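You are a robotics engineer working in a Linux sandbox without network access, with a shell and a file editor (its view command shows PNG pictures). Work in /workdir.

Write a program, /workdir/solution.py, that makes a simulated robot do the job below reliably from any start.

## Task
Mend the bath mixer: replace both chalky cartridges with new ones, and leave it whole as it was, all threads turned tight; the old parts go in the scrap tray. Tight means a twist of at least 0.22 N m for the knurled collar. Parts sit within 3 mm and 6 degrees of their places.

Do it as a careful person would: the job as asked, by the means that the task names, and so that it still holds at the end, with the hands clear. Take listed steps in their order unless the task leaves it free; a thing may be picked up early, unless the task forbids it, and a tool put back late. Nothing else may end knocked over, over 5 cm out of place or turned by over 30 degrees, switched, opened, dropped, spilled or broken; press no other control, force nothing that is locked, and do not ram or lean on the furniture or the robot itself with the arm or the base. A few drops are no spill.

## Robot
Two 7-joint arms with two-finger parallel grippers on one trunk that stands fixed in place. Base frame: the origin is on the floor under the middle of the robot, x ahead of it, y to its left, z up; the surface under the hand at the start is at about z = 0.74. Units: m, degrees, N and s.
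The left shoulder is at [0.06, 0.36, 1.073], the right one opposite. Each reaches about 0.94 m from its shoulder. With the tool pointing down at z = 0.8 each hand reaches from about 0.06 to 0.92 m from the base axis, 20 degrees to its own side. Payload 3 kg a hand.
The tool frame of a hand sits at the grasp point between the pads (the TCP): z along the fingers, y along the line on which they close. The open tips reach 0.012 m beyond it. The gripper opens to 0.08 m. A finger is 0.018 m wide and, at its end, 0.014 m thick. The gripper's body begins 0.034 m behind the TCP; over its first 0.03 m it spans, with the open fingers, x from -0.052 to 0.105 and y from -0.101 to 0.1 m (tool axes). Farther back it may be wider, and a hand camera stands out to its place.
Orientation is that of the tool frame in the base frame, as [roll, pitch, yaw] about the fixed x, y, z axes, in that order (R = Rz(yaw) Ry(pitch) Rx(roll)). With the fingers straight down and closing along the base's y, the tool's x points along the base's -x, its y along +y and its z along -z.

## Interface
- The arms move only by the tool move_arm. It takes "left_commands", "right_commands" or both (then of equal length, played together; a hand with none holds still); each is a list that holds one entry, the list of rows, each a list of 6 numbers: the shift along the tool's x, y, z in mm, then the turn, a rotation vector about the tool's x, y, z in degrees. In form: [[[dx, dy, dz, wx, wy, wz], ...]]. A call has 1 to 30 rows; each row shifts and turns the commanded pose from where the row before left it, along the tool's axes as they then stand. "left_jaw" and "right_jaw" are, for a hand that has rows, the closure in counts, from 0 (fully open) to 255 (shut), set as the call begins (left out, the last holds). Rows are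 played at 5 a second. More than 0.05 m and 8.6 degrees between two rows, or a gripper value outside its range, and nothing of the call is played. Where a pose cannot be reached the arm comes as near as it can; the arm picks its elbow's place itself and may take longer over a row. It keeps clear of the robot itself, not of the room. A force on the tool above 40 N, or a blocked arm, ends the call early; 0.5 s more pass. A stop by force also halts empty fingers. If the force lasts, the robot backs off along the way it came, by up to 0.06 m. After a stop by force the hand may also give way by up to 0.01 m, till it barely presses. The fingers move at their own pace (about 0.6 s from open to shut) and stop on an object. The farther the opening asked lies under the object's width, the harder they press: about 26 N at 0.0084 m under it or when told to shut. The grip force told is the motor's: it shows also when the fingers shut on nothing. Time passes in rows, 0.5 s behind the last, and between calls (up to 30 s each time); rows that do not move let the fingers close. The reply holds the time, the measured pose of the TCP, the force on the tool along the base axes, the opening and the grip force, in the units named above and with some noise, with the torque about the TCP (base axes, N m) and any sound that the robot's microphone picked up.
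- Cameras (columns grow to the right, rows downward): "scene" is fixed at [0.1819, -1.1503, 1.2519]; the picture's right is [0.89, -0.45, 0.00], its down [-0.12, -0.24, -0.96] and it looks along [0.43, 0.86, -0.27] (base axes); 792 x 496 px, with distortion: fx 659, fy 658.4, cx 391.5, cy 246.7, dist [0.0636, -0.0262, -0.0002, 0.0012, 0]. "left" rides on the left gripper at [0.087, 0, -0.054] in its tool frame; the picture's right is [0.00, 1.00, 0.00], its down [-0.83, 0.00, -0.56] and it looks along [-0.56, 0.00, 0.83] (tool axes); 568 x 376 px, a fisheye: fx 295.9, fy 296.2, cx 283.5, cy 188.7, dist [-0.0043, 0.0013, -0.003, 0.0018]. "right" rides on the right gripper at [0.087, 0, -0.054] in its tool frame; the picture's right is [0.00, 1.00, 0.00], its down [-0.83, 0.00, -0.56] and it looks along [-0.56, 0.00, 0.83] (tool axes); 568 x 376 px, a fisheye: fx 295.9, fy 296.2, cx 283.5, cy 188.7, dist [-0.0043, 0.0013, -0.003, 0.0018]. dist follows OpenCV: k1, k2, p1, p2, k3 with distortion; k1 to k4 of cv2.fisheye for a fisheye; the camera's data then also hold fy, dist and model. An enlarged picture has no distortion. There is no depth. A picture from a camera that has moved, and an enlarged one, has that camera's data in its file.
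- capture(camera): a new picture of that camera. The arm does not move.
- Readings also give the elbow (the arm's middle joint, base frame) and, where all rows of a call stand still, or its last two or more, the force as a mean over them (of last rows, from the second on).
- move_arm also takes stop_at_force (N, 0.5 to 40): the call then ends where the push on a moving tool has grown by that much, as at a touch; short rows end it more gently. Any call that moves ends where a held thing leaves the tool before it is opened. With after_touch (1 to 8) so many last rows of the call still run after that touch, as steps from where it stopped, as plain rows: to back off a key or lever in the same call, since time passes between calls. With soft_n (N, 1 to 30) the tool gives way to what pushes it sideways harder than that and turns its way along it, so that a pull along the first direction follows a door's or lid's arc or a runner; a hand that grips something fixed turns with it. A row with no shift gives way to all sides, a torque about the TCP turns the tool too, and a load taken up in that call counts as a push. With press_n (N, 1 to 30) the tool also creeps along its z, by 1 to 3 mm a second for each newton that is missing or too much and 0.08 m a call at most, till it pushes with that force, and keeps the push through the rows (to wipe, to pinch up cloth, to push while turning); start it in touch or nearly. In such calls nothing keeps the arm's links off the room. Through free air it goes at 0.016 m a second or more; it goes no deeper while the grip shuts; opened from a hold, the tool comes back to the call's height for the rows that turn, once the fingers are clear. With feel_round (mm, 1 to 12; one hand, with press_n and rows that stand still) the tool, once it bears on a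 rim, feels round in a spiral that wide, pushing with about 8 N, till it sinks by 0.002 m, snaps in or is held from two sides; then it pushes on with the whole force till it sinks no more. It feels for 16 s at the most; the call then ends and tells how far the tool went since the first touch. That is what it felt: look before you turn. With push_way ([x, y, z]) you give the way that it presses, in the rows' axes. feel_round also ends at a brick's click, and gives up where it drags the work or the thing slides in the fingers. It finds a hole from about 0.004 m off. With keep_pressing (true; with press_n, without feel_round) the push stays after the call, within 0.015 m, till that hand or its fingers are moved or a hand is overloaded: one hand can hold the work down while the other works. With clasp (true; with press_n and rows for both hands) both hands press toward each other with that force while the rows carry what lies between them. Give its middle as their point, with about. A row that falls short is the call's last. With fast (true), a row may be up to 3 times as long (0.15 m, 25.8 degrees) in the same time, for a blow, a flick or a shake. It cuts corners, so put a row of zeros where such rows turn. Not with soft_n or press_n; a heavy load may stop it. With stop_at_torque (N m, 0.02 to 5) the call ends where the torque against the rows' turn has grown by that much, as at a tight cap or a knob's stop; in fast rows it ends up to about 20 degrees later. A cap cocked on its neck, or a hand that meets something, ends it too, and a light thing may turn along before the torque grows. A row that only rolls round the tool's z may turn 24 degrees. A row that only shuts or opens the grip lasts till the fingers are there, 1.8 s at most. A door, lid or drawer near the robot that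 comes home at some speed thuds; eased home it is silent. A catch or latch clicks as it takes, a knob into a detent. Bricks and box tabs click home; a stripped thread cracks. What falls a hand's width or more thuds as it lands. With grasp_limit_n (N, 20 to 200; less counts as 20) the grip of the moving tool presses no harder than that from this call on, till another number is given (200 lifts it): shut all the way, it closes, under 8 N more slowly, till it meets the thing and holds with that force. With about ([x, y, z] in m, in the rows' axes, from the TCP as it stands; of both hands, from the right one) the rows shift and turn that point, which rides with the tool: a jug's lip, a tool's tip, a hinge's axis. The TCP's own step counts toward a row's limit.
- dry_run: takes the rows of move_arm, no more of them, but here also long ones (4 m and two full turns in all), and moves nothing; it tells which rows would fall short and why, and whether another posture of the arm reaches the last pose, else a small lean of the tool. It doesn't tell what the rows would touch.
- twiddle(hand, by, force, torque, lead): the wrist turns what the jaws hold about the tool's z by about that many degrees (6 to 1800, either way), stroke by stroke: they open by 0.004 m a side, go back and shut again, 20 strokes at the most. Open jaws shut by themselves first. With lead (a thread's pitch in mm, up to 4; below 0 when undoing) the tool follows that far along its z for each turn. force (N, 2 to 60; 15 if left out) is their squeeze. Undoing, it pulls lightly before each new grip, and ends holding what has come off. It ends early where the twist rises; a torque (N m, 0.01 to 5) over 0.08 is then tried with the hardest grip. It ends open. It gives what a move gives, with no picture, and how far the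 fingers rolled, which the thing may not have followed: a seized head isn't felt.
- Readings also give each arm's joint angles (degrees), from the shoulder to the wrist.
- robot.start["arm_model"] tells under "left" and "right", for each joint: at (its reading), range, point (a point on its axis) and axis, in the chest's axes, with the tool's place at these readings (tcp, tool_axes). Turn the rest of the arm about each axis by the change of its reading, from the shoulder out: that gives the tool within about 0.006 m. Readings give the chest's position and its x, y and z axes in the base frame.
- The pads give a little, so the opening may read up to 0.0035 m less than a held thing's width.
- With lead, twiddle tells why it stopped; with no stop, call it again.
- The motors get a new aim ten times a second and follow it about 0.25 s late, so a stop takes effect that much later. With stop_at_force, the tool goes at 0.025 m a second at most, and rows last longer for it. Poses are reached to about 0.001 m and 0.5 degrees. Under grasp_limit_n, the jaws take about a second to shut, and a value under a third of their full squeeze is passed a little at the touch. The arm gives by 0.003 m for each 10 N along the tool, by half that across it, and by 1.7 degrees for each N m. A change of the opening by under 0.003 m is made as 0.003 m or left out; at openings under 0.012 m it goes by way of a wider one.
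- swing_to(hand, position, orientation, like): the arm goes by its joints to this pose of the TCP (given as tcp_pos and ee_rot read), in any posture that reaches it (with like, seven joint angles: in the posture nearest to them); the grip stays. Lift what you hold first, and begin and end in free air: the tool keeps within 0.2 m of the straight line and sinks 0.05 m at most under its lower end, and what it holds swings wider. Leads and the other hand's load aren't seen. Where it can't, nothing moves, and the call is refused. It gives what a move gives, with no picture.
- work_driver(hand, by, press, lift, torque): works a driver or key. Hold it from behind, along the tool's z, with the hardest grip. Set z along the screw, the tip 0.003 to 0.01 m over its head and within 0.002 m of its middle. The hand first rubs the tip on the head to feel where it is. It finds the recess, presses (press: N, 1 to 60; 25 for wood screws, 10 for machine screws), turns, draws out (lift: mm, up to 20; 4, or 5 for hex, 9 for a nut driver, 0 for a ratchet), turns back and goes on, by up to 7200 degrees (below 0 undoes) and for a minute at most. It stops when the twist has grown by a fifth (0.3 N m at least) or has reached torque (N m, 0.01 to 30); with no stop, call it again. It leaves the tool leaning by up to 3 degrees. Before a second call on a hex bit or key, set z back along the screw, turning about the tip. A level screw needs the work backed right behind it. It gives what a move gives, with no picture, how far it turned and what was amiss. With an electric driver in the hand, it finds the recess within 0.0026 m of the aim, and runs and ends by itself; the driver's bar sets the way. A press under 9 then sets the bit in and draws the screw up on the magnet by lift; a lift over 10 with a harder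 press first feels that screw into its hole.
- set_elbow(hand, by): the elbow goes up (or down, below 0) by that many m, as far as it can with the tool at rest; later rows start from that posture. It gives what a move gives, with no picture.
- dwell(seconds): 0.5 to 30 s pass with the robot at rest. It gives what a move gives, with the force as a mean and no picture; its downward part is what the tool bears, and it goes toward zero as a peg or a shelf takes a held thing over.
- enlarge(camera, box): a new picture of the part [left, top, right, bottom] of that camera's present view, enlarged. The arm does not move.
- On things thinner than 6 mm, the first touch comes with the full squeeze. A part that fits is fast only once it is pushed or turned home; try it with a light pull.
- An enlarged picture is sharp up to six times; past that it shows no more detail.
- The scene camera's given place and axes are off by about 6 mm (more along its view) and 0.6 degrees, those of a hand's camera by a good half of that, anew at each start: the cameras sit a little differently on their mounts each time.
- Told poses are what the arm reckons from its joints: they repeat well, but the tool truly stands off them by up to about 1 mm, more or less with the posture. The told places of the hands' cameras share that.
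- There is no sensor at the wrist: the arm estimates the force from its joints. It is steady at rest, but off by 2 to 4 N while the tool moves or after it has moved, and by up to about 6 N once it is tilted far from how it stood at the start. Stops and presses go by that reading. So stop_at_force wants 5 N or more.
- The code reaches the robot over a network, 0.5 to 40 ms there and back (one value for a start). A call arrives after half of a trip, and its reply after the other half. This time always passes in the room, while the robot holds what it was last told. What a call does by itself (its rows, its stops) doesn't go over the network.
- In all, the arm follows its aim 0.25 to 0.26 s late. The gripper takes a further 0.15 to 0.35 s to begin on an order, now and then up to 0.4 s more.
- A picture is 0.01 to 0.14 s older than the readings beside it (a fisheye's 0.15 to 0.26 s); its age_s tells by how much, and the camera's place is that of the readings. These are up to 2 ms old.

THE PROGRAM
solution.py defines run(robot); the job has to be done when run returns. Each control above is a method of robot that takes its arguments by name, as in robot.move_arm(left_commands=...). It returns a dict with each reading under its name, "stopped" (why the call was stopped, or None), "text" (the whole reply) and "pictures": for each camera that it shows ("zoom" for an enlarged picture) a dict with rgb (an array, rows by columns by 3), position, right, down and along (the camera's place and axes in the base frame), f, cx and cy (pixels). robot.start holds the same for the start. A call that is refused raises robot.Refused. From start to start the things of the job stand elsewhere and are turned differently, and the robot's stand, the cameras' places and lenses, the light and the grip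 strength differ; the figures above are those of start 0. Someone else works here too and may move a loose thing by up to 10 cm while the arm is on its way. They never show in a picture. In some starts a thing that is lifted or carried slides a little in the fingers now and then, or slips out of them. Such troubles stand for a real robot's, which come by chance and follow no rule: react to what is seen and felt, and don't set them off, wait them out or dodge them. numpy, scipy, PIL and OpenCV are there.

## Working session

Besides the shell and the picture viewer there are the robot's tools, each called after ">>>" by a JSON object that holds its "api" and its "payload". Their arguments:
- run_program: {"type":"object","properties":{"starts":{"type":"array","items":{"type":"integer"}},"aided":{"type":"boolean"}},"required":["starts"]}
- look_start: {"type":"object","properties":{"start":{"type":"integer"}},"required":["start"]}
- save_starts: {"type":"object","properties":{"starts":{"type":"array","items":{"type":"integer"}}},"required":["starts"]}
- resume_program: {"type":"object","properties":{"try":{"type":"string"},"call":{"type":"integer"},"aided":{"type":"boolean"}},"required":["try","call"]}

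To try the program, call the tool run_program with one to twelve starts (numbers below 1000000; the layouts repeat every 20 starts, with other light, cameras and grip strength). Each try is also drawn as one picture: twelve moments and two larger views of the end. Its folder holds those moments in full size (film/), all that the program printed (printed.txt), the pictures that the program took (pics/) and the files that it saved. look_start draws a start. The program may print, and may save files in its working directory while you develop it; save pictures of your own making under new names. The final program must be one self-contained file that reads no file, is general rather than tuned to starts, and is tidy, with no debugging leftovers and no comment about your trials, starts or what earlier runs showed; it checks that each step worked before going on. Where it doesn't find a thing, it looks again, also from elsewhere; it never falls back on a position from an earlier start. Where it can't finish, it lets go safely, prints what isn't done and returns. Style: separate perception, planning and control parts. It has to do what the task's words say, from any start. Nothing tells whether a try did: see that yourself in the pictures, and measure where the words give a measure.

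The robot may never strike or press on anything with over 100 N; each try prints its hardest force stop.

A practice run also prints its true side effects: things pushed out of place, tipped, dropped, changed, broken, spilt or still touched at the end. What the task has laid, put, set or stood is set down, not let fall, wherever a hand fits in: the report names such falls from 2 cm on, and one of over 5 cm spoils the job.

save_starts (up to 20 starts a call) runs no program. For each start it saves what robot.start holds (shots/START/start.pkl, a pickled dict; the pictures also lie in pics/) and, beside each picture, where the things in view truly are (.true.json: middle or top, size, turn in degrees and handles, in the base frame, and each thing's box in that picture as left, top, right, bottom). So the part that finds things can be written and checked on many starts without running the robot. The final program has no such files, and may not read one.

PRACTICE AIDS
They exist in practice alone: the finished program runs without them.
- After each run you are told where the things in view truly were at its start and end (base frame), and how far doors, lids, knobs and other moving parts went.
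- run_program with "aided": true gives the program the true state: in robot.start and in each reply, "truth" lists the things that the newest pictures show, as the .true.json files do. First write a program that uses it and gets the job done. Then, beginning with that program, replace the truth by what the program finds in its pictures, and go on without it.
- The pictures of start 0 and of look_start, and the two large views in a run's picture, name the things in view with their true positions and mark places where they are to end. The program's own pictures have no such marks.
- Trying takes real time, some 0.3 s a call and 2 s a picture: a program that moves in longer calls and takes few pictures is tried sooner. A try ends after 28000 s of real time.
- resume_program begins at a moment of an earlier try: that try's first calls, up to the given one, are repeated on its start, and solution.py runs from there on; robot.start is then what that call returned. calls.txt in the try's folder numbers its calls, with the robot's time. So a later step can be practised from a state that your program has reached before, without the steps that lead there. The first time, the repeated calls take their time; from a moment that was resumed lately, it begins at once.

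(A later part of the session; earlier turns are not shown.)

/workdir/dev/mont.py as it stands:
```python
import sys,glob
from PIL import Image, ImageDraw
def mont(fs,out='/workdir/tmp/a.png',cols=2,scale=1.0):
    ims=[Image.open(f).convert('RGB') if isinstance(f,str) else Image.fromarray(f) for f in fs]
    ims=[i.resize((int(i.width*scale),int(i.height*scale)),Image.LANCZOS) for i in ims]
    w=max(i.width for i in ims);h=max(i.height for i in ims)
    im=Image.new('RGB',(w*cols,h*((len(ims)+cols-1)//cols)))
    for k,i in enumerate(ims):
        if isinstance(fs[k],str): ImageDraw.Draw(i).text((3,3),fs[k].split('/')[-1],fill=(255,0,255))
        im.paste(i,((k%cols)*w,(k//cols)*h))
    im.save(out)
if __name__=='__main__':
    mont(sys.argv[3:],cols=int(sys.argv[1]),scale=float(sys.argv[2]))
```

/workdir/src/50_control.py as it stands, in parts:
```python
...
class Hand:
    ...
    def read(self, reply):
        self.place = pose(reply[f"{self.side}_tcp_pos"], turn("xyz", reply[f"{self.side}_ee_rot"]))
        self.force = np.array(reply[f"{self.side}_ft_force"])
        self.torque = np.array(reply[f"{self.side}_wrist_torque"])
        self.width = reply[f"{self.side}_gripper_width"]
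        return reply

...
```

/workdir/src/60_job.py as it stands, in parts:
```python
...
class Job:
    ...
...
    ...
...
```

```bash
        for other in self.hands:
            if other is not hand:
                self.retire(other)

    def travel(self, hand, target, opening=None):
        """Goes over the top of all things to the target; the last of the way down is guarded."""
        self.make_room(hand)
        up, over, down = self.planner.route(hand, target)
        if level_distance(hand.place[:3, 3], target[:3, 3]) > 3 * MM or angle_between(hand.place[:3, 0], target[:3, 0]) > 3:
            for waypoint, options in ((up, {}), (over, {"opening": opening})):
                if np.abs(waypoint - hand.place).max() > 2 * MM:
                    self.go(hand, waypoint, **options)
        if np.abs(down - hand.place).max() > 2 * MM or opening is not None:
            self.go(hand, down, step=0.015, opening=opening)

    def go(self, hand, target, **options):
        stopped = hand.move(target, **options)
        self.feel_for_part(hand)
        if stopped or np.linalg.norm(hand.place[:3, 3] - target[:3, 3]) > 0.01:
            raise Trouble(f"the {hand.side} hand did not get there: {stopped or 'out of reach'}")

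    def feel_for_part(self, hand):
        for part in self.world.held_by(hand):
            if hand.width < 4 * MM:
                part.note(part.place)
                part.lost = True
                raise Trouble(f"the {part.name} slipped out")

    # ---- Finding things ----

    def lookouts(self, near=None):
        """Hands and poses to look at the table from: first round a point, if one is given, then all over it."""
        spots = [(0.62, 0.16), (0.62, -0.16), (0.74, 0.12), (0.72, -0.1), (0.68, 0.36), (0.68, -0.36), (0.45, 0.2), (0.45, -0.2)]
        views = [(spot, 0.0, 0.34) for spot in spots]
        if near is not None:
            views = [(near, 0.0, 0.26), (near, 70.0, 0.26), (near, -70.0, 0.26)] + views
        for spot, yaw, height in views:
            for hand, lean in itertools.product(self.nearest_hands(spot), (20, 0, -15)):
                tool = tool_pose([*spot[:2], self.world.table + height], yaw, lean)
                tool = shifted(tool, tool[:3, 0] * [1, 1, 0] * 0.004 * (20 - lean))
                if hand.reach.strain(tool) < np.inf and not self.world.held_by(hand):
                    self.make_room(hand)
                    if hand.can_follow([tool]):
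                        yield hand, tool
                        break

    def seek(self, things, near=None):
        """Looks from one place after another until the things are found."""
        lookouts = self.lookouts(near)
        while missing := [thing.name for thing in things if thing.lost]:
            hand, tool = next(lookouts, (None, None))
            if hand is None:
                raise Trouble(f"the {missing[0]} is nowhere to be seen")
            if self.world.mixer is None:
                hand.move(tool, opening=FULL_OPENING)
            else:
                self.travel(hand, tool, FULL_OPENING)
            self.sight.take_stock(hand)

    def measure_tap(self, tap):
        """Looks at the whole tap from several sides, which also tells how the hand's camera is mounted."""
        world, hand = self.world, self.nearest_hands(tap.middle)[0]
        roomy, sightings = np.sign(hand.reach.easy_yaw), []
        self.make_room(hand)
        for yaw, lean, distance in ((0, -15, 0.15), (-55, 0, 0.075), (0, 0, 0.075), (70, 0, 0.075), (140, 0, 0.075),
                                    (140, 25, 0.09), (70, -20, 0.09)):
            tool = tool_pose(apply(tap.place, UP * HANDLES.seat), yaw * roomy, lean) @ pose(-UP * distance)
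            if (hand.reach.strain(tool) < np.inf and self.planner.clearance(hand, tool, FULL_OPENING, self.planner.obstacles()) > 0.015
                    and hand.can_follow([tool])):
                self.travel(hand, tool, FULL_OPENING)
                view = hand.camera.close(hand.place, Body(world.stack(tap), lifted(tap.place, 0.0)).skin(), 0.0)
                sighting = self.sight.fit_tap(hand, view, tap, reach=12, height_doubt=4)
                if sighting.good:
                    sightings.append((view, sighting.place))
        if len(sightings) < 3:
            raise Trouble(f"the {tap.name} does not show well")
        tap.note(pose(hand.camera.calibrate(sightings, world.table), tap.place[:3, :3]))

    # ---- Taking and setting down ----

    def plan(self, part, goal):
        """A hold with which the part can go to the goal or, failing that, to a spot from which it can go on."""
        on_tap = part.holder in self.world.taps
        screwed = on_tap and part.kind is COLLARS
        receiver = self.nearest_hands(goal.places[0][:3, 3])[0]
        for direct, hand in itertools.product((True, False), self.nearest_hands(part.middle)):
            target = goal if direct else self.relay(part, hand, receiver)
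            grasps = part.kind.grasps[:1 if on_tap or (direct and goal.holder is not None) else None]
            holds = self.planner.holds(hand, part, grasps, hand.reach.easy_yaw - 30 if screwed else 0.0, 0 if screwed else 75)
            for hold in itertools.islice(holds, 12):
                grip = inverse(hold.tool) @ part.place
                for place in itertools.islice(self.planner.puts(hand, part, grip, hold.grasp.width, target), 2):
                    self.make_room(hand)
                    put = place @ inverse(grip)
                    if hand.can_follow([lifted(hold.tool, 0.15), hold.tool, lifted(hold.tool, 0.15), lifted(put, 0.15), put]):
                        return hold, direct
        raise Trouble(f"no hand finds a way to move the {part.name}")

    def relay(self, part, hand, receiver):
        near = (hand.reach.shoulder + receiver.reach.shoulder) * [0, 0.3, 0] + [0.48, 0, 0]
        return self.planner.on_table(part, near, [hand, receiver])

    def approach(self, hold, part):
        """Brings the open hand over the part and looks; tells whether the part is where it was thought to be."""
        hand, before = hold.hand, part.place
        over, opening = lifted(hold.tool, LOOK_HEIGHT), FULL_OPENING
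        if part.holder not in self.world.taps:
            self.travel(hand, lifted(hold.tool, max(LOOK_HEIGHT, self.world.table + 0.21 - hold.tool[2, 3])), opening)
            self.sight.take_stock(hand)
            opening = hold.grasp.width + SPARE_OPENING
            if (part.lost or level_distance(part.place[:3, 3], before[:3, 3]) > 0.01
                    or self.planner.crowding(hand, hold.tool, opening, self.planner.obstacles([part])) == np.inf):
                return False
        self.travel(hand, over, max(hold.grasp.width + SPARE_OPENING, 0.056))
        if not self.sight.check(hand, part):
            part.lost = True
            return False
        hold.tool = self.planner.follow(hold.tool, part, before)
        return True

    def close_on(self, hold, part):
        hand = hold.hand
        over = lifted(hold.tool, hand.place[2, 3] - hold.tool[2, 3])
        self.go(hand, over, opening=hold.grasp.width + SPARE_OPENING)
        self.go(hand, hold.tool, step=0.005, stop_at_force=9)
        hand.align(lambda: hold.tool[:3, 3] - hand.place[:3, 3], 0.5 * MM)
        hand.set_jaws(0.0)
        if not -4 * MM < hand.width - hold.grasp.width < (10 if part.tilt > 20 else 2) * MM:
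            hand.set_jaws(hold.grasp.width + SPARE_OPENING)
            raise Trouble(f"the fingers missed the {part.name}")

    def pick(self, hold, part):
        """Takes the part off the table or off its tap."""
        hand, tap = hold.hand, part.holder if part.holder in self.world.taps else None
        self.close_on(hold, part)
        grip = inverse(hand.place) @ part.place
        if tap is not None and part.kind is COLLARS:
            self.unscrew(hand)
        part.holder, part.local = hand, grip
        rise = 0.02 if tap is None else Body(self.world.stack(tap), tap.place).skin()[:, 2].max() + 0.012 - part.place[2, 3]
        self.go(hand, lifted(hand.place, rise), step=0.005)
        self.sight.check_grip(hand, part)

    def unscrew(self, hand):
        for _ in range(8):
            reply = hand.twiddle(by=-720, force=40, lead=-PITCH, torque=1.5)
            if "come off" in reply["text"]:
                return
        raise Trouble("the collar does not come off")

    def put(self, hand, part, goal):
        """Sets the part that the hand holds down at the goal; tells whether the hand found a way to."""
        for place in itertools.islice(self.planner.puts(hand, part, part.local, hand.width, goal), 6):
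            tool = place @ inverse(part.local)
            if hand.can_follow([lifted(hand.place, 0.1), lifted(tool, 0.15), tool]):
                if goal.holder in self.world.taps:
                    self.fit_on(hand, part, place, goal.holder)
                else:
                    self.stand(hand, part, place, goal.holder)
                return True
        return False

    def carry(self, hand, part, place):
        """Moves the held part, by a short straight way, to that pose."""
        self.go(hand, place @ inverse(part.local), step=0.01)

    def stand(self, hand, part, place, tray):
        """Stands the part on the table or in the tray."""
        self.travel(hand, lifted(place @ inverse(part.local), 0.02))
        for _ in range(3):
            self.sight.check_grip(hand, part)
            self.carry(hand, part, lifted(place, 5 * MM))
            unloaded = hand.force
            hand.shift(-UP * 0.012, 1.5 * MM, stop_at_force=5)
            self.feel_for_part(hand)
            hand.ease(unloaded)
            self.sight.check_grip(hand, part)
            if part.tilt < 5 and abs(part.place[2, 3] - place[2, 3]) < 3 * MM:
                return self.release(hand, part, pose([*part.place[:2, 3], place[2, 3]], turn("z", heading(part.place[:3, 0]))), tray)
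            self.go(hand, lifted(hand.place, 0.02), step=0.01)
        raise Trouble(f"the {part.name} does not come to stand")

    def fit_on(self, hand, part, place, tap):
        """Slides the part onto its tap and pushes it down."""
        kind, seated = part.kind, inverse(tap.place) @ place
        top = Body(self.world.stack(tap), np.eye(4)).skin()[:, 2].max()

        def at(height):
            return lifted(tap.place @ seated, height - kind.rest)

        def height():
            return part.place[2, 3] - tap.place[2, 3]

        self.travel(hand, at(top + 0.02) @ inverse(part.local))
        for _ in range(3):
            self.sight.check_grip(hand, part, tap)
            self.carry(hand, part, at(top + 0.006))
            self.carry(hand, part, at(kind.entry + 0.006))
            self.sight.check_grip(hand, part, tap)
            if part.tilt > 1:
                self.carry(hand, part, at(kind.entry + 0.006))
            hand.align(lambda: (tap.place[:3, 3] - part.place[:3, 3]) * [1, 1, 0])
            unloaded = hand.force
            hand.shift(-UP * (height() - kind.rest + 2 * MM), 2 * MM, stop_at_force=7)
            if height() > kind.entry - 4 * MM:
                hand.press(10, 1.0, feel_round=3)
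            self.feel_for_part(hand)
            if height() < kind.entry - 4 * MM:
                hand.press(kind.push)
                hand.ease(unloaded)
                return self.release(hand, part, at(height()), tap)
            self.go(hand, lifted(hand.place, top + 0.02 - height()), step=0.005)
        raise Trouble(f"the {part.name} does not go onto the {tap.name}")

    def release(self, hand, part, place, holder):
        hand.set_jaws(hand.width + SPARE_OPENING)
        part.note(place, holder)
        self.go(hand, lifted(hand.place, 0.03), step=0.01)
        self.go(hand, lifted(hand.place, LOOK_HEIGHT - 0.03), opening=max(hand.width, 0.056))
        if not self.sight.check(hand, part):
            part.lost = True
            raise Trouble(f"the {part.name} is not where it was put")

    def bring(self, part, find_goal):
        """Moves the part to the goal that find_goal gives, starting afresh where something goes wrong."""
        for _ in range(ATTEMPTS):
            try:
                hand = part.holder if part.holder in self.hands else None
                if hand is None:
                    self.seek([part], None if part.local is None else part.middle)
                    hold, direct = self.plan(part, find_goal())
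                    if not self.approach(hold, part):
                        continue
                    hand = hold.hand
                    self.pick(hold, part)
                    if direct and self.put(hand, part, find_goal()):
                        return
                receiver = self.nearest_hands(find_goal().places[0][:3, 3])[0]
                self.put(hand, part, self.relay(part, hand, receiver))
            except Trouble as trouble:
                print(f"Trying again, as {trouble}.")
        raise Trouble(f"the {part.name} did not get to its place")

    # ---- The steps ----

    def park(self, part, tap):
        hand = self.nearest_hands(tap.middle)[0]
        near = tap.middle + [-0.2, 0.08 * np.sign(hand.reach.shoulder[1]), 0]
        self.bring(part, lambda: self.planner.on_table(part, near, [hand]))

    def tighten(self, tap):
        """Screws the collar down, and measures the twist that it bears without turning on."""
        hand, collar = self.nearest_hands(tap.middle)[0], tap.collar
        for _ in range(4):
            hold = next(self.planner.holds(hand, collar, COLLARS.grasps, hand.reach.easy_yaw + 30, 0))
            if not self.approach(hold, collar):
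                raise Trouble(f"the {collar.name} is not on its tap")
            self.close_on(hold, collar)
            for _ in range(4):
                if "rose" in hand.twiddle(by=720, force=30, lead=PITCH, torque=0.3)["text"]:
                    break
            hand.set_jaws(0.0)
            before = hand.twist()
            hand.play([[0, 0, 0, 0, 0, 1.0]] * 20, stop_at_torque=0.3)
            twist = abs(hand.twist() - before)
            self.release(hand, collar, lifted(tap.place, COLLARS.seat), tap)
            print(f"The {collar.name} bears {twist:.2f} N m.")
            if twist > 1.2 * TIGHT and collar.local[2, 3] < COLLARS.seat + 2 * MM:
                self.tight.add(collar)
                return
        raise Trouble(f"the {collar.name} does not get tight")

    def mend(self):
        world = self.world
        self.seek([*world.taps, *world.spares, world.tray])
        for tap in world.taps:
            self.measure_tap(tap)
            self.park(tap.handle, tap)
            self.park(tap.collar, tap)
            self.bring(tap.old, lambda: self.planner.in_tray(tap.old))
        spares = sorted(world.spares, key=lambda spare: -spare.middle[1])
        for tap, spare in zip(world.taps, spares):
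            self.bring(spare, lambda: self.planner.on_tap(spare, tap))
        for tap in reversed(world.taps):
            self.bring(tap.collar, lambda: self.planner.on_tap(tap.collar, tap))
            self.tighten(tap)
            self.bring(tap.handle, lambda: self.planner.on_tap(tap.handle, tap))


def run(robot):
    job = Job(robot)
    try:
        job.mend()
    except (Trouble, robot.Refused) as trouble:
        print(f"Giving up, as {trouble}.")
    for hand in job.hands:
        job.retire(hand)
E
python3 - <<'E'
import re
s=open('/workdir/src/00_head.py').read().replace("import itertools","import heapq\nimport itertools").replace("from dataclasses import dataclass, field","from dataclasses import dataclass");open('/workdir/src/00_head.py','w').write(s)
s=open('/workdir/src/30_world.py').read()
s=s.replace("def fit_tap(self, hand, view, tap, reach=5):","def fit_tap(self, hand, view, tap, reach=5, height_doubt=0.8):").replace("(3, 3, 0.8, 0.3, 0.3, 3),","(3, 3, height_doubt, 0.3, 0.3, 3),")
open('/workdir/src/30_world.py','w').write(s)
s=open('/workdir/src/40_planning.py').read()
s=s.replace('''    def puts(self, hand,''','''    @staticmethod
    def follow(tool, part, before):
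        """The tool pose that was meant for the part at the pose `before`, moved along with it."""
        if part.kind.period:
            yaw = heading((part.place[:3, :3] @ before[:3, :3].T)[:, 0])
        else:
            yaw = wrap(heading(part.place[:3, 2]) - heading(before[:3, 2])) if 20 < part.tilt < 160 else 0.0
        return pose(part.middle, turn("z", yaw)) @ shifted(tool, -apply(before, UP * part.kind.height / 2))

    def puts(self, hand,''')
open('/workdir/src/40_planning.py','w').write(s)
E
cat > dev/debug.py <<'E'


# ---------------- development add-on ----------------
import time as _time, os as _os, pickle as _pickle
np.set_printoptions(precision=4, suppress=True, linewidth=170)
_T0=_time.time(); _state={'n':0,'t':0,'truth':[],'calls':0,'k':0}
def _log(*a): print(f"[{_state['calls']} t{_state['t']:.0f} r{_time.time()-_T0:.0f}]",*a,flush=True)
class _Robot:
    def __init__(s,r): s._r=r; s.start=r.start; s.Refused=r.Refused
    def __getattr__(s,name):
        f=getattr(s._r,name)
        def call(**kw):
            rep=f(**kw); _state['calls']+=1; _state['t']=rep.get('t',_state['t'])
            if rep.get('truth'): _state['truth']=rep['truth']
            extra=[l for l in rep['text'].split('\n') if not l.startswith(("left_","right_","chest","t:")) and "joints allow" not in l]
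            if name in('move_arm','twiddle'):
                side=kw.get('hand') or ('left' if 'left_commands' in kw else 'right')
                opts={k:v for k,v in kw.items() if not k.endswith('commands') and k not in('push_way','hand')}
                if rep['stopped'] or extra or name=='twiddle' or set(opts)-{side+'_jaw'} or _VERBOSE:
                    _log('  ',name,side,opts,'p',rep[side+'_tcp_pos'],rep[side+'_ee_rot'],'F',rep[side+'_ft_force'],'T',rep[side+'_wrist_torque'],'w',rep[side+'_gripper_width'],'g',rep[side+'_gripper_force'],'STOP' if rep['stopped'] else '',extra)
            if name=='dry_run' and 'short' in rep['text']: _log('   dry',rep['text'][:150])
            return rep
        return call
_VERBOSE=False
_fit=fit
def fit(view,solids,guesses,reach,doubt,blockers=(),pivot=None):
    t=_time.process_time(); s=_fit(view,solids,guesses,reach,doubt,blockers,pivot)
    import sys; who=sys._getframe(1); thing=who.f_locals.get('thing') or who.f_locals.get('part') or who.f_locals.get('tap')
    g=min(guesses,key=lambda g:np.abs(g-s.place).sum()); _state['k']+=1
    mid=s.place[:3,3] if thing is None else apply(s.place,UP*thing.kind.height/2)
    tr=[x for x in _state['truth'] if 'centre' in x and np.linalg.norm(np.array(x['centre'])-mid)<0.012] if thing is not None and thing.kind is not PILLARS else []
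    err=min([(mid-np.array(x['centre']))*1000 for x in tr],key=np.linalg.norm).round(1) if tr else ''
    _log(f"  fit{_state['k']}",who.f_code.co_name,getattr(thing,'name',''),f"sup {s.support:.2f}",s.place[:3,3],f"tilt {angle_between(s.place[:3,2],UP):.1f} yaw {heading(s.place[:3,0]):.0f} moved",((s.place[:3,3]-g[:3,3])*1000).round(1),'err',err,f"{_time.process_time()-t:.1f}s")
    im=view.rgb.copy(); o=Outline(view,Body(solids,s.place),blockers,spacing=5)
    for u in o.pixels: cv2.circle(im,(int(round(u[0]*16)),int(round(u[1]*16))),10,(0,255,0) if s.good else (255,0,0),-1,cv2.LINE_AA,4)
    cv2.putText(im,f"{_state['k']} {who.f_code.co_name} {getattr(thing,'name','')} {s.support:.2f}",(3,14),0,0.5,(255,0,255),1,cv2.LINE_AA)
    cv2.imwrite(f"fit{_state['k']:03d}.jpg",im[...,::-1],[cv2.IMWRITE_JPEG_QUALITY,85])
    return s
def _trace(cls,name,after=None):
    f=getattr(cls,name)
    def g(self,*a,**k):
        names=[getattr(x,'name',None) or getattr(x,'side',None) for x in a]
        _log(name,[n for n in names if n]); r=f(self,*a,**k)
        if after: after(self,a,r)
        return r
    setattr(cls,name,g)
def _yl(hand,tool):
    y,l=hand.reach.split(tool); return f"{hand.side} {tool[:3,3]} yaw {y:.0f} lean {np.linalg.norm(l):.0f}"
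_trace(Job,'plan',lambda s,a,r:_log('   ->',_yl(r[0].hand,r[0].tool),r[0].grasp.height,'direct' if r[1] else 'relay'))
for _n in ('measure_tap','pick','stand','fit_on','tighten','release'): _trace(Job,_n)
_trace(Sight,'take_stock',lambda s,a,r:_log('   lost',[t.name for t in s.world.things if t.lost],'strays',[b.place[:2,3] for b in s.world.strays],'leaflet',s.world.leaflet is not None))
_trace(Camera,'calibrate',lambda s,a,r:_log('   mount',s.mount[:3,3]*1000,Rotation.from_matrix(s.mount[:3,:3]).as_rotvec(degrees=True),'tap',r,'res',[((apply(v.told@s.mount@inverse(v.place)@p,UP*0.09)-UP*0.09-r)*1000).round(1).tolist() for v,p in a[0]]))
_run=run
def run(robot):
    _run(_Robot(robot)); _log('end cpu',_time.process_time())
E
cat > build.sh <<'E'
#!/bin/bash
cd /workdir
if [ "$1" = dev ]; then cat src/*.py dev/debug.py $2 > solution.py; else cat src/*.py > solution.py; fi
python3 -c "import runpy;runpy.run_path('solution.py')" && wc -l solution.py
E
chmod +x build.sh; ./build.sh dev
```

```text
1574 solution.py
```

```bash
cd /workdir && cat > /tmp/t1.py <<'E'
def _mend(self):
    world=self.world
    self.seek([*world.taps, *world.spares, world.tray])
    for tap in world.taps: self.measure_tap(tap)
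    print('.'*3000)
Job.mend=_mend
E
./build.sh dev /tmp/t1.py
```

```text
1580 solution.py
```

>>> {"api": "run_program", "payload": {"starts": [2,12], "aided": true}}

```text
start 2: the program ran to its end; ended at 84 s after 70 calls; force stops 0; side effects: none; picture: runs/013_start2/film.png
truly, at the start (base frame, m): brass cartridge middle [0.619, 0.128, 0.772], turned 16.0 degrees; hot tap handle middle [0.78, 0.095, 0.863], turned -90.0 degrees; brass cartridge middle [0.736, 0.2, 0.772], turned -11.0 degrees; cold tap handle middle [0.78, -0.055, 0.863], turned -90.0 degrees; knurled collar middle [0.78, 0.095, 0.821], turned -90.0 degrees; knurled collar middle [0.78, -0.055, 0.821], turned -90.0 degrees; chalky cartridge middle [0.78, 0.095, 0.832], turned -90.0 degrees; chalky cartridge middle [0.78, -0.055, 0.832], turned -90.0 degrees; scrap tray top [0.636, -0.25, 0.744], turned -109.0 degrees; scrap tray middle [0.636, -0.25, 0.752], turned -109.0 degrees
truly, at the end (base frame, m): brass cartridge middle [0.619, 0.128, 0.772], turned 16.0 degrees; hot tap handle middle [0.78, 0.095, 0.863], turned -90.0 degrees; brass cartridge middle [0.736, 0.2, 0.772], turned -11.0 degrees; cold tap handle middle [0.78, -0.055, 0.863], turned -90.0 degrees; knurled collar middle [0.78, 0.095, 0.821], turned -90.0 degrees; knurled collar middle [0.78, -0.055, 0.821], turned -90.0 degrees; chalky cartridge middle [0.78, 0.095, 0.832], turned -90.0 degrees; chalky cartridge middle [0.78, -0.055, 0.832], turned -90.0 degrees; scrap tray top [0.636, -0.25, 0.744], turned -109.0 degrees; scrap tray middle [0.636, -0.25, 0.752], turned -109.0 degrees
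................................................................................................................................................................................................................................................................................................................................................................................................................................................................................................................................................................................................................................................................................................................................................................................................................................................................................................................................................................................................................................................................................................................................................................................................................................................................................................................................................................................................................................................................................................................................................................................................................................................................................................................................................................................................................................................................................................................................................................................................................................................................................................................................................................................................................................................................................................................................................................................................................................................................................................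.................................................................
[70 t84 r88] end cpu 21.636033347

start 12: the program ran to its end; ended at 84 s after 70 calls; force stops 0; side effects: none; picture: runs/013_start12/film.png
truly, at the start (base frame, m): brass cartridge middle [0.751, 0.042, 0.772], turned -128.0 degrees; hot tap handle middle [0.68, 0.095, 0.863], turned -90.0 degrees; brass cartridge middle [0.629, 0.369, 0.772], turned 103.0 degrees; cold tap handle middle [0.68, -0.055, 0.863], turned -90.0 degrees; knurled collar middle [0.68, 0.095, 0.821], turned -90.0 degrees; knurled collar middle [0.68, -0.055, 0.821], turned -90.0 degrees; chalky cartridge middle [0.68, 0.095, 0.832], turned -90.0 degrees; chalky cartridge middle [0.68, -0.055, 0.832], turned -90.0 degrees; scrap tray top [0.655, -0.202, 0.744], turned -115.0 degrees; scrap tray middle [0.655, -0.202, 0.752], turned -115.0 degrees; spares block middle [0.69, 0.29, 0.749], turned -90.0 degrees; leaflet middle [0.938, -0.036, 0.873], turned -90.0 degrees
truly, at the end (base frame, m): brass cartridge middle [0.751, 0.042, 0.772], turned -128.0 degrees; hot tap handle middle [0.68, 0.095, 0.863], turned -90.0 degrees; brass cartridge middle [0.629, 0.369, 0.772], turned 103.0 degrees; cold tap handle middle [0.68, -0.055, 0.863], turned -90.0 degrees; knurled collar middle [0.68, 0.095, 0.821], turned -90.0 degrees; knurled collar middle [0.68, -0.055, 0.821], turned -90.0 degrees; chalky cartridge middle [0.68, 0.095, 0.832], turned -90.0 degrees; chalky cartridge middle [0.68, -0.055, 0.832], turned -90.0 degrees; scrap tray top [0.655, -0.202, 0.744], turned -115.0 degrees; spares block middle [0.69, 0.29, 0.749], turned -90.0 degrees
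................................................................................................................................................................................................................................................................................................................................................................................................................................................................................................................................................................................................................................................................................................................................................................................................................................................................................................................................................................................................................................................................................................................................................................................................................................................................................................................................................................................................................................................................................................................................................................................................................................................................................................................................................................................................................................................................................................................................................................................................................................................................................................................................................................................................................................................................................................................................................................................................................................................................................................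.................................................................
[70 t84 r91] end cpu 21.533809167
```

```bash
cd /workdir && python3 - <<'E'
s=open('dev/debug.py').read()
s=s.replace("""def _log(*a): print(f"[{_state['calls']} t{_state['t']:.0f} r{_time.time()-_T0:.0f}]",*a,flush=True)""","""_print=print
def _log(*a):
    with open('log.txt','a') as f: _print(f"[{_state['calls']} t{_state['t']:.0f}]",*a,file=f)
def print(*a): _log('PRINT',*a); _print(*a)""").replace("_log('end cpu',_time.process_time())","_log('end cpu',_time.process_time(),'real',_time.time()-_T0)")
open('dev/debug.py','w').write(s)
E
sed -i "/print('.'/d" /tmp/t1.py; cut -c1-330 runs/013_start2/printed.txt | grep -v '^\.\.'; cut -c1-330 runs/013_start12/printed.txt| grep -v '^\.\.'; python3 dev/mont.py 5 0.66 runs/013_start12/fit*.jpg
```

```text
[4 t5 r3] take_stock ['left']
[6 t5 r6]   fit1 find_mixer  sup 0.53 [0.7789 0.0215 0.7398] tilt 0.2 yaw 0 moved [ 6.4 -0.5 -0.2] err  1.3s
[7 t5 r8]   fit2 recognise scrap tray sup 0.86 [ 0.6343 -0.2503  0.7379] tilt 0.4 yaw 71 moved [ 1.2 -9.6 -2.1] err [-1.7 -0.4 -1.6] 0.5s
[8 t5 r10]   fit3 recognise spares block sup 0.85 [0.7902 0.292  0.7386] tilt 0.4 yaw 90 moved [ 4.9  7.3 -1.4] err [ 0.1  2.  -1.4] 0.9s
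[9 t5 r12]   fit4 recognise new cartridge sup 0.78 [0.6187 0.1289 0.7392] tilt 0.2 yaw 0 moved [ 2.8 -0.5 -0.8] err [-0.5  0.9 -0.8] 0.4s
[10 t5 r13]   fit5 recognise new cartridge sup 0.76 [0.7354 0.2013 0.7392] tilt 0.2 yaw 0 moved [ 4.7  1.2 -0.8] err [-0.7  1.2 -0.8] 0.4s
[10 t5 r13]    lost [] strays [array([ 0.3322, -0.2274]), array([0.3343, 0.5203])] leaflet False
[10 t5 r13] measure_tap ['hot tap']
[14 t12 r17]   fit6 fit_tap hot tap sup 0.73 [0.7792 0.0968 0.7392] tilt 0.2 yaw -0 moved [ 0.4  0.2 -0.8] err  1.1s
[18 t16 r22]   fit7 fit_tap hot tap sup 0.73 [0.7783 0.0963 0.7387] tilt 0.3 yaw -0 moved [-0.6 -0.2 -1.3] err  1.1s
[22 t21 r26]   fit8 fit_tap hot tap sup 0.76 [0.7791 0.0968 0.7396] tilt 0.2 yaw -0 moved [ 0.2  0.3 -0.4] err  1.1s
[26 t25 r32]   fit9 fit_tap hot tap sup 0.75 [0.7803 0.0965 0.7394] tilt 0.1 yaw 0 moved [ 1.5 -0.  -0.6] err  1.2s
[30 t30 r37]   fit10 fit_tap hot tap sup 0.76 [0.7801 0.0953 0.7394] tilt 0.1 yaw -0 moved [ 1.2 -1.2 -0.6] err  1.2s
[34 t34 r41]   fit11 fit_tap hot tap sup 0.65 [0.7804 0.0959 0.7396] tilt 0.0 yaw -0 moved [ 1.5 -0.7 -0.4] err  1.3s
[38 t39 r46]   fit12 fit_tap hot tap sup 0.74 [0.7803 0.0963 0.7393] tilt 0.2 yaw 0 moved [ 1.4 -0.2 -0.7] err  1.0s
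[38 t39 r47] calibrate []
[38 t39 r47]    mount [-0.6027  0.386  -0.3073] [-0.0634 -0.0275 -0.0185] tap [0.7795 0.0959 0.7399] res [[-0.1, -0.1, -0.1], [0.1, 0.1, -0.6], [0.0, -0.0, 0.3], [0.1, -0.0, 0.1], [-0.1, -0.2, 0.1], [0.0, 0.1, 0.1], [-0.0, 0.2, 0.1]]
[38 t39 r47] measure_tap ['cold tap']
[44 t50 r55]   fit13 fit_tap cold tap sup 0.68 [ 0.7802 -0.0509  0.7456] tilt 0.1 yaw -0 moved [1.3 2.6 5.6] err  1.1s
[48 t55 r60]   fit14 fit_tap cold tap sup 0.43 [ 0.7846 -0.0564  0.7398] tilt 0.4 yaw -2 moved [ 5.7 -2.9 -0.2] err  1.1s
[52 t59 r64]   fit15 fit_tap cold tap sup 0.44 [ 0.7833 -0.0515  0.7408] tilt 0.4 yaw 0 moved [4.4 2.  0.8] err  1.0s
[56 t64 r69]   fit16 fit_tap cold tap sup 0.45 [ 0.7767 -0.0509  0.7414] tilt 0.7 yaw -0 moved [-2.2  2.6  1.4] err  1.1s
[60 t68 r74]   fit17 fit_tap cold tap sup 0.48 [ 0.775  -0.0565  0.742 ] tilt 0.2 yaw -0 moved [-3.9 -3.   2. ] err  1.2s
[64 t72 r78]   fit18 fit_tap cold tap sup 0.30 [ 0.7736 -0.0539  0.7417] tilt 0.2 yaw 0 moved [-5.4 -0.4  1.7] err  1.4s
[68 t78 r84]   fit19 fit_tap cold tap sup 0.41 [ 0.7769 -0.052   0.7422] tilt 0.4 yaw -0 moved [-2.   1.5  2.2] err  1.1s
[68 t78 r84] calibrate []
[68 t78 r84]    mount [-3.5899 -4.022   0.16  ] [-0.0295 -0.1009 -0.0159] tap [ 0.7798 -0.0549  0.74  ] res [[-2.2, 0.0, 2.6], [0.3, 0.4, -0.9], [0.0, -0.3, -0.3]]
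[70 t84 r88] end cpu 21.636033347
[4 t6 r4] take_stock ['left']
[6 t6 r7]   fit1 find_mixer  sup 0.61 [0.6801 0.0233 0.7395] tilt 0.2 yaw -0 moved [ 1.1  0.8 -0.5] err  1.3s
[7 t6 r9]   fit2 recognise scrap tray sup 0.82 [ 0.656  -0.1999  0.737 ] tilt 0.5 yaw 65 moved [ 6.6 -4.6 -3. ] err  0.6s
[8 t6 r11]   fit3 recognise spares block sup 0.90 [0.6912 0.2944 0.7383] tilt 0.6 yaw 90 moved [ 1.6  3.1 -1.7] err [ 1.1  4.3 -1.7] 0.9s
[9 t6 r13]   fit4 recognise new cartridge sup 0.70 [0.6298 0.3733 0.7399] tilt 0.2 yaw -0 moved [ 2.1  4.3 -0.1] err [ 0.8  4.1 -0.1] 0.4s
[10 t6 r15]   fit5 recognise new cartridge sup 0.72 [0.752  0.0454 0.7391] tilt 0.2 yaw 0 moved [ 0.9  0.4 -0.9] err [ 0.9  3.3 -0.9] 0.4s
[10 t6 r15]    lost [] strays [array([ 0.8606, -0.2044]), array([0.8455, 0.0858])] leaflet False
[10 t6 r15] measure_tap ['hot tap']
[14 t13 r19]   fit6 fit_tap hot tap sup 0.74 [0.6814 0.0982 0.7394] tilt 0.2 yaw 0 moved [ 1.2 -0.1 -0.6] err  1.1s
[18 t18 r24]   fit7 fit_tap hot tap sup 0.72 [0.6789 0.0983 0.7394] tilt 0.2 yaw 0 moved [-1.3 -0.  -0.6] err  1.1s
[22 t22 r29]   fit8 fit_tap hot tap sup 0.75 [0.6802 0.0975 0.7396] tilt 0.3 yaw 0 moved [-0.  -0.8 -0.4] err  1.2s
[26 t27 r35]   fit9 fit_tap hot tap sup 0.76 [0.6817 0.0954 0.7394] tilt 0.1 yaw 0 moved [ 1.5 -2.9 -0.6] err  1.2s
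[30 t32 r40]   fit10 fit_tap hot tap sup 0.75 [0.6795 0.0938 0.7394] tilt 0.2 yaw 0 moved [-0.8 -4.5 -0.6] err  1.1s
[34 t35 r45]   fit11 fit_tap hot tap sup 0.55 [0.6798 0.0942 0.739 ] tilt 0.2 yaw -0 moved [-0.5 -4.1 -1. ] err  1.4s
[38 t41 r51]   fit12 fit_tap hot tap sup 0.73 [0.6816 0.0951 0.7396] tilt 0.1 yaw 0 moved [ 1.3 -3.2 -0.4] err  1.0s
[38 t41 r51] calibrate []
[38 t41 r51]    mount [-1.2036 -0.1632 -1.2032] [ 0.1049 -0.1137 -0.0691] tap [0.6796 0.0959 0.7401] res [[0.3, 0.2, -0.2], [0.1, 0.3, 0.1], [-0.5, -0.5, 0.2], [0.2, -0.0, 0.1], [-0.0, -0.1, 0.1], [-0.0, 0.1, 0.1], [-0.1, 0.0, -0.2]]
[38 t41 r51] measure_tap ['cold tap']
[44 t51 r59]   fit13 fit_tap cold tap sup 0.71 [ 0.6748 -0.0557  0.74  ] tilt 0.0 yaw -0 moved [-5.1 -4.   0. ] err  1.1s
[48 t55 r64]   fit14 fit_tap cold tap sup 0.74 [ 0.676  -0.0516  0.7414] tilt 0.2 yaw -0 moved [-3.9  0.   1.4] err  1.0s
[52 t60 r68]   fit15 fit_tap cold tap sup 0.72 [ 0.6747 -0.0554  0.7413] tilt 0.2 yaw -0 moved [-5.2 -3.8  1.3] err  1.1s
[56 t64 r73]   fit16 fit_tap cold tap sup 0.74 [ 0.679  -0.0591  0.7415] tilt 0.1 yaw -0 moved [-0.9 -7.4  1.5] err  1.2s
[60 t69 r78]   fit17 fit_tap cold tap sup 0.74 [ 0.6834 -0.0563  0.7416] tilt 0.1 yaw -0 moved [ 3.5 -4.6  1.6] err  1.1s
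[64 t73 r82]   fit18 fit_tap cold tap sup 0.56 [ 0.683  -0.0557  0.7422] tilt 0.2 yaw -0 moved [ 3.1 -4.   2.2] err  1.3s
[68 t78 r88]   fit19 fit_tap cold tap sup 0.75 [ 0.6787 -0.0585  0.74  ] tilt 0.1 yaw -0 moved [-1.2 -6.8 -0. ] err  1.1s
[68 t78 r88] calibrate []
[68 t78 r88]    mount [0.6674 2.7071 3.2629] [-0.0791  0.0944  0.0239] tap [ 0.6794 -0.0544  0.7403] res [[-0.1, -0.1, -0.1], [0.1, -0.1, 0.1], [-0.2, 0.1, -0.0], [0.0, -0.1, 0.2], [0.1, 0.0, 0.3], [0.2, -0.0, -0.8], [-0.0, 0.2, 0.2]]
[70 t84 r91] end cpu 21.533809167
```

View /workdir/tmp/a.png

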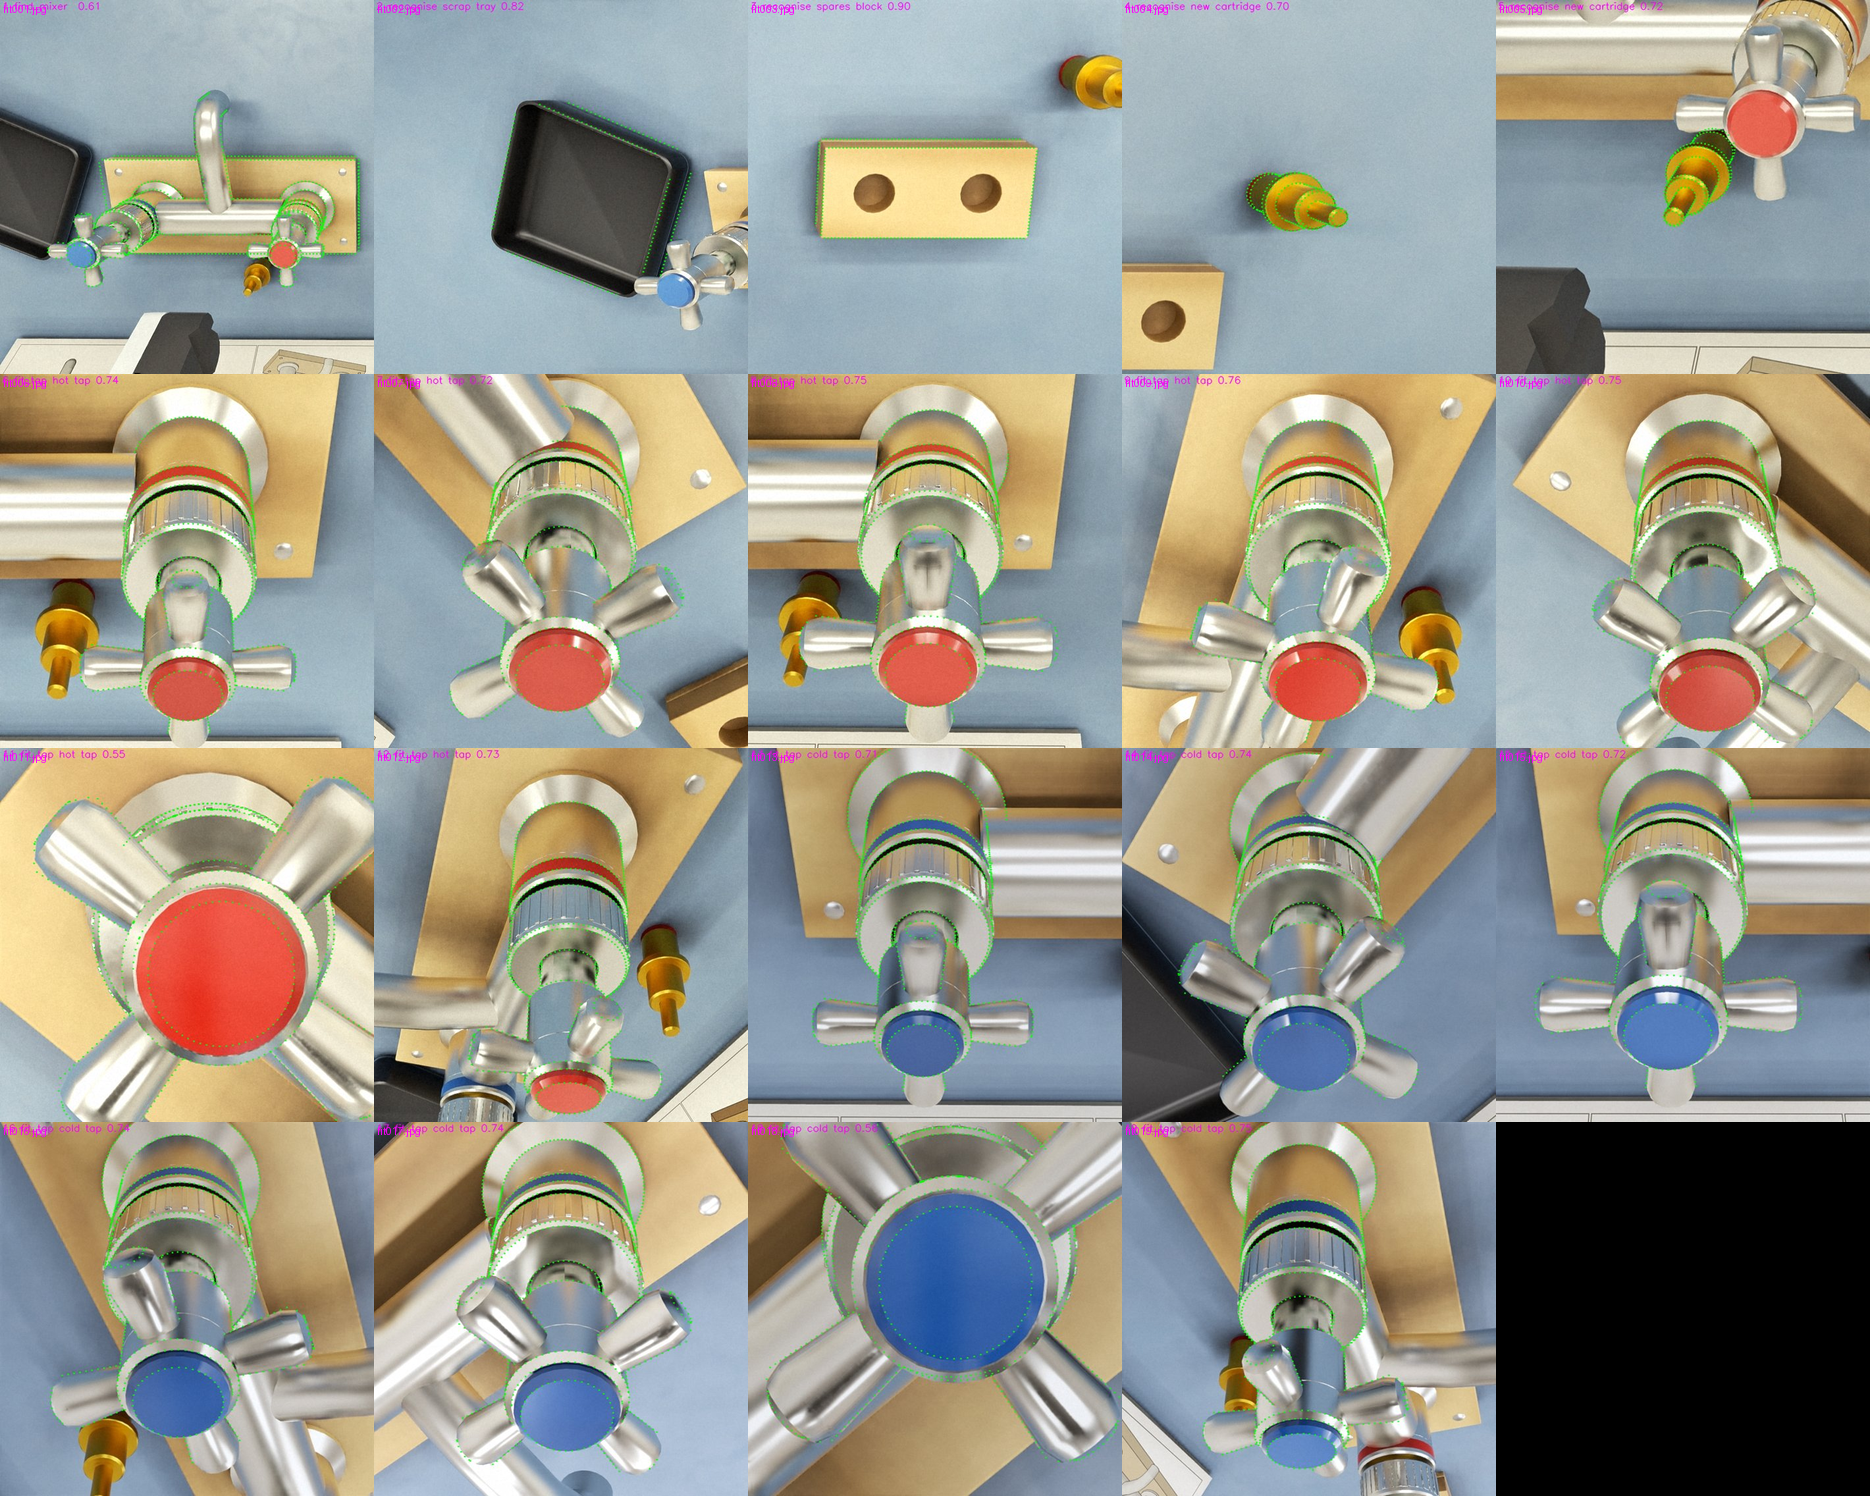

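```bash
cd /workdir && ls runs/013_start2/pics | head -12; python3 dev/mont.py 2 1.3 runs/013_start2/pics/00[1-9]_left.png runs/013_start12/pics/00[1-9]_left.png; head -12 runs/013_start2/calls.txt | cut -c1-200
```

```text
000_left.json
000_left.png
000_right.json
000_right.png
000_scene.json
000_scene.png
005_left.json
005_left.png
006_zoom.json
006_zoom.png
007_zoom.json
007_zoom.png
1 0.9 s move_arm
2 3.1 s move_arm
3 3.1 s dry_run
4 4.6 s move_arm
5 4.7 s capture
6 4.7 s enlarge
7 6.2 s enlarge
8 6.8 s enlarge
9 7.9 s enlarge
10 8.4 s enlarge
11 8.9 s dry_run
12 10.7 s move_arm
```

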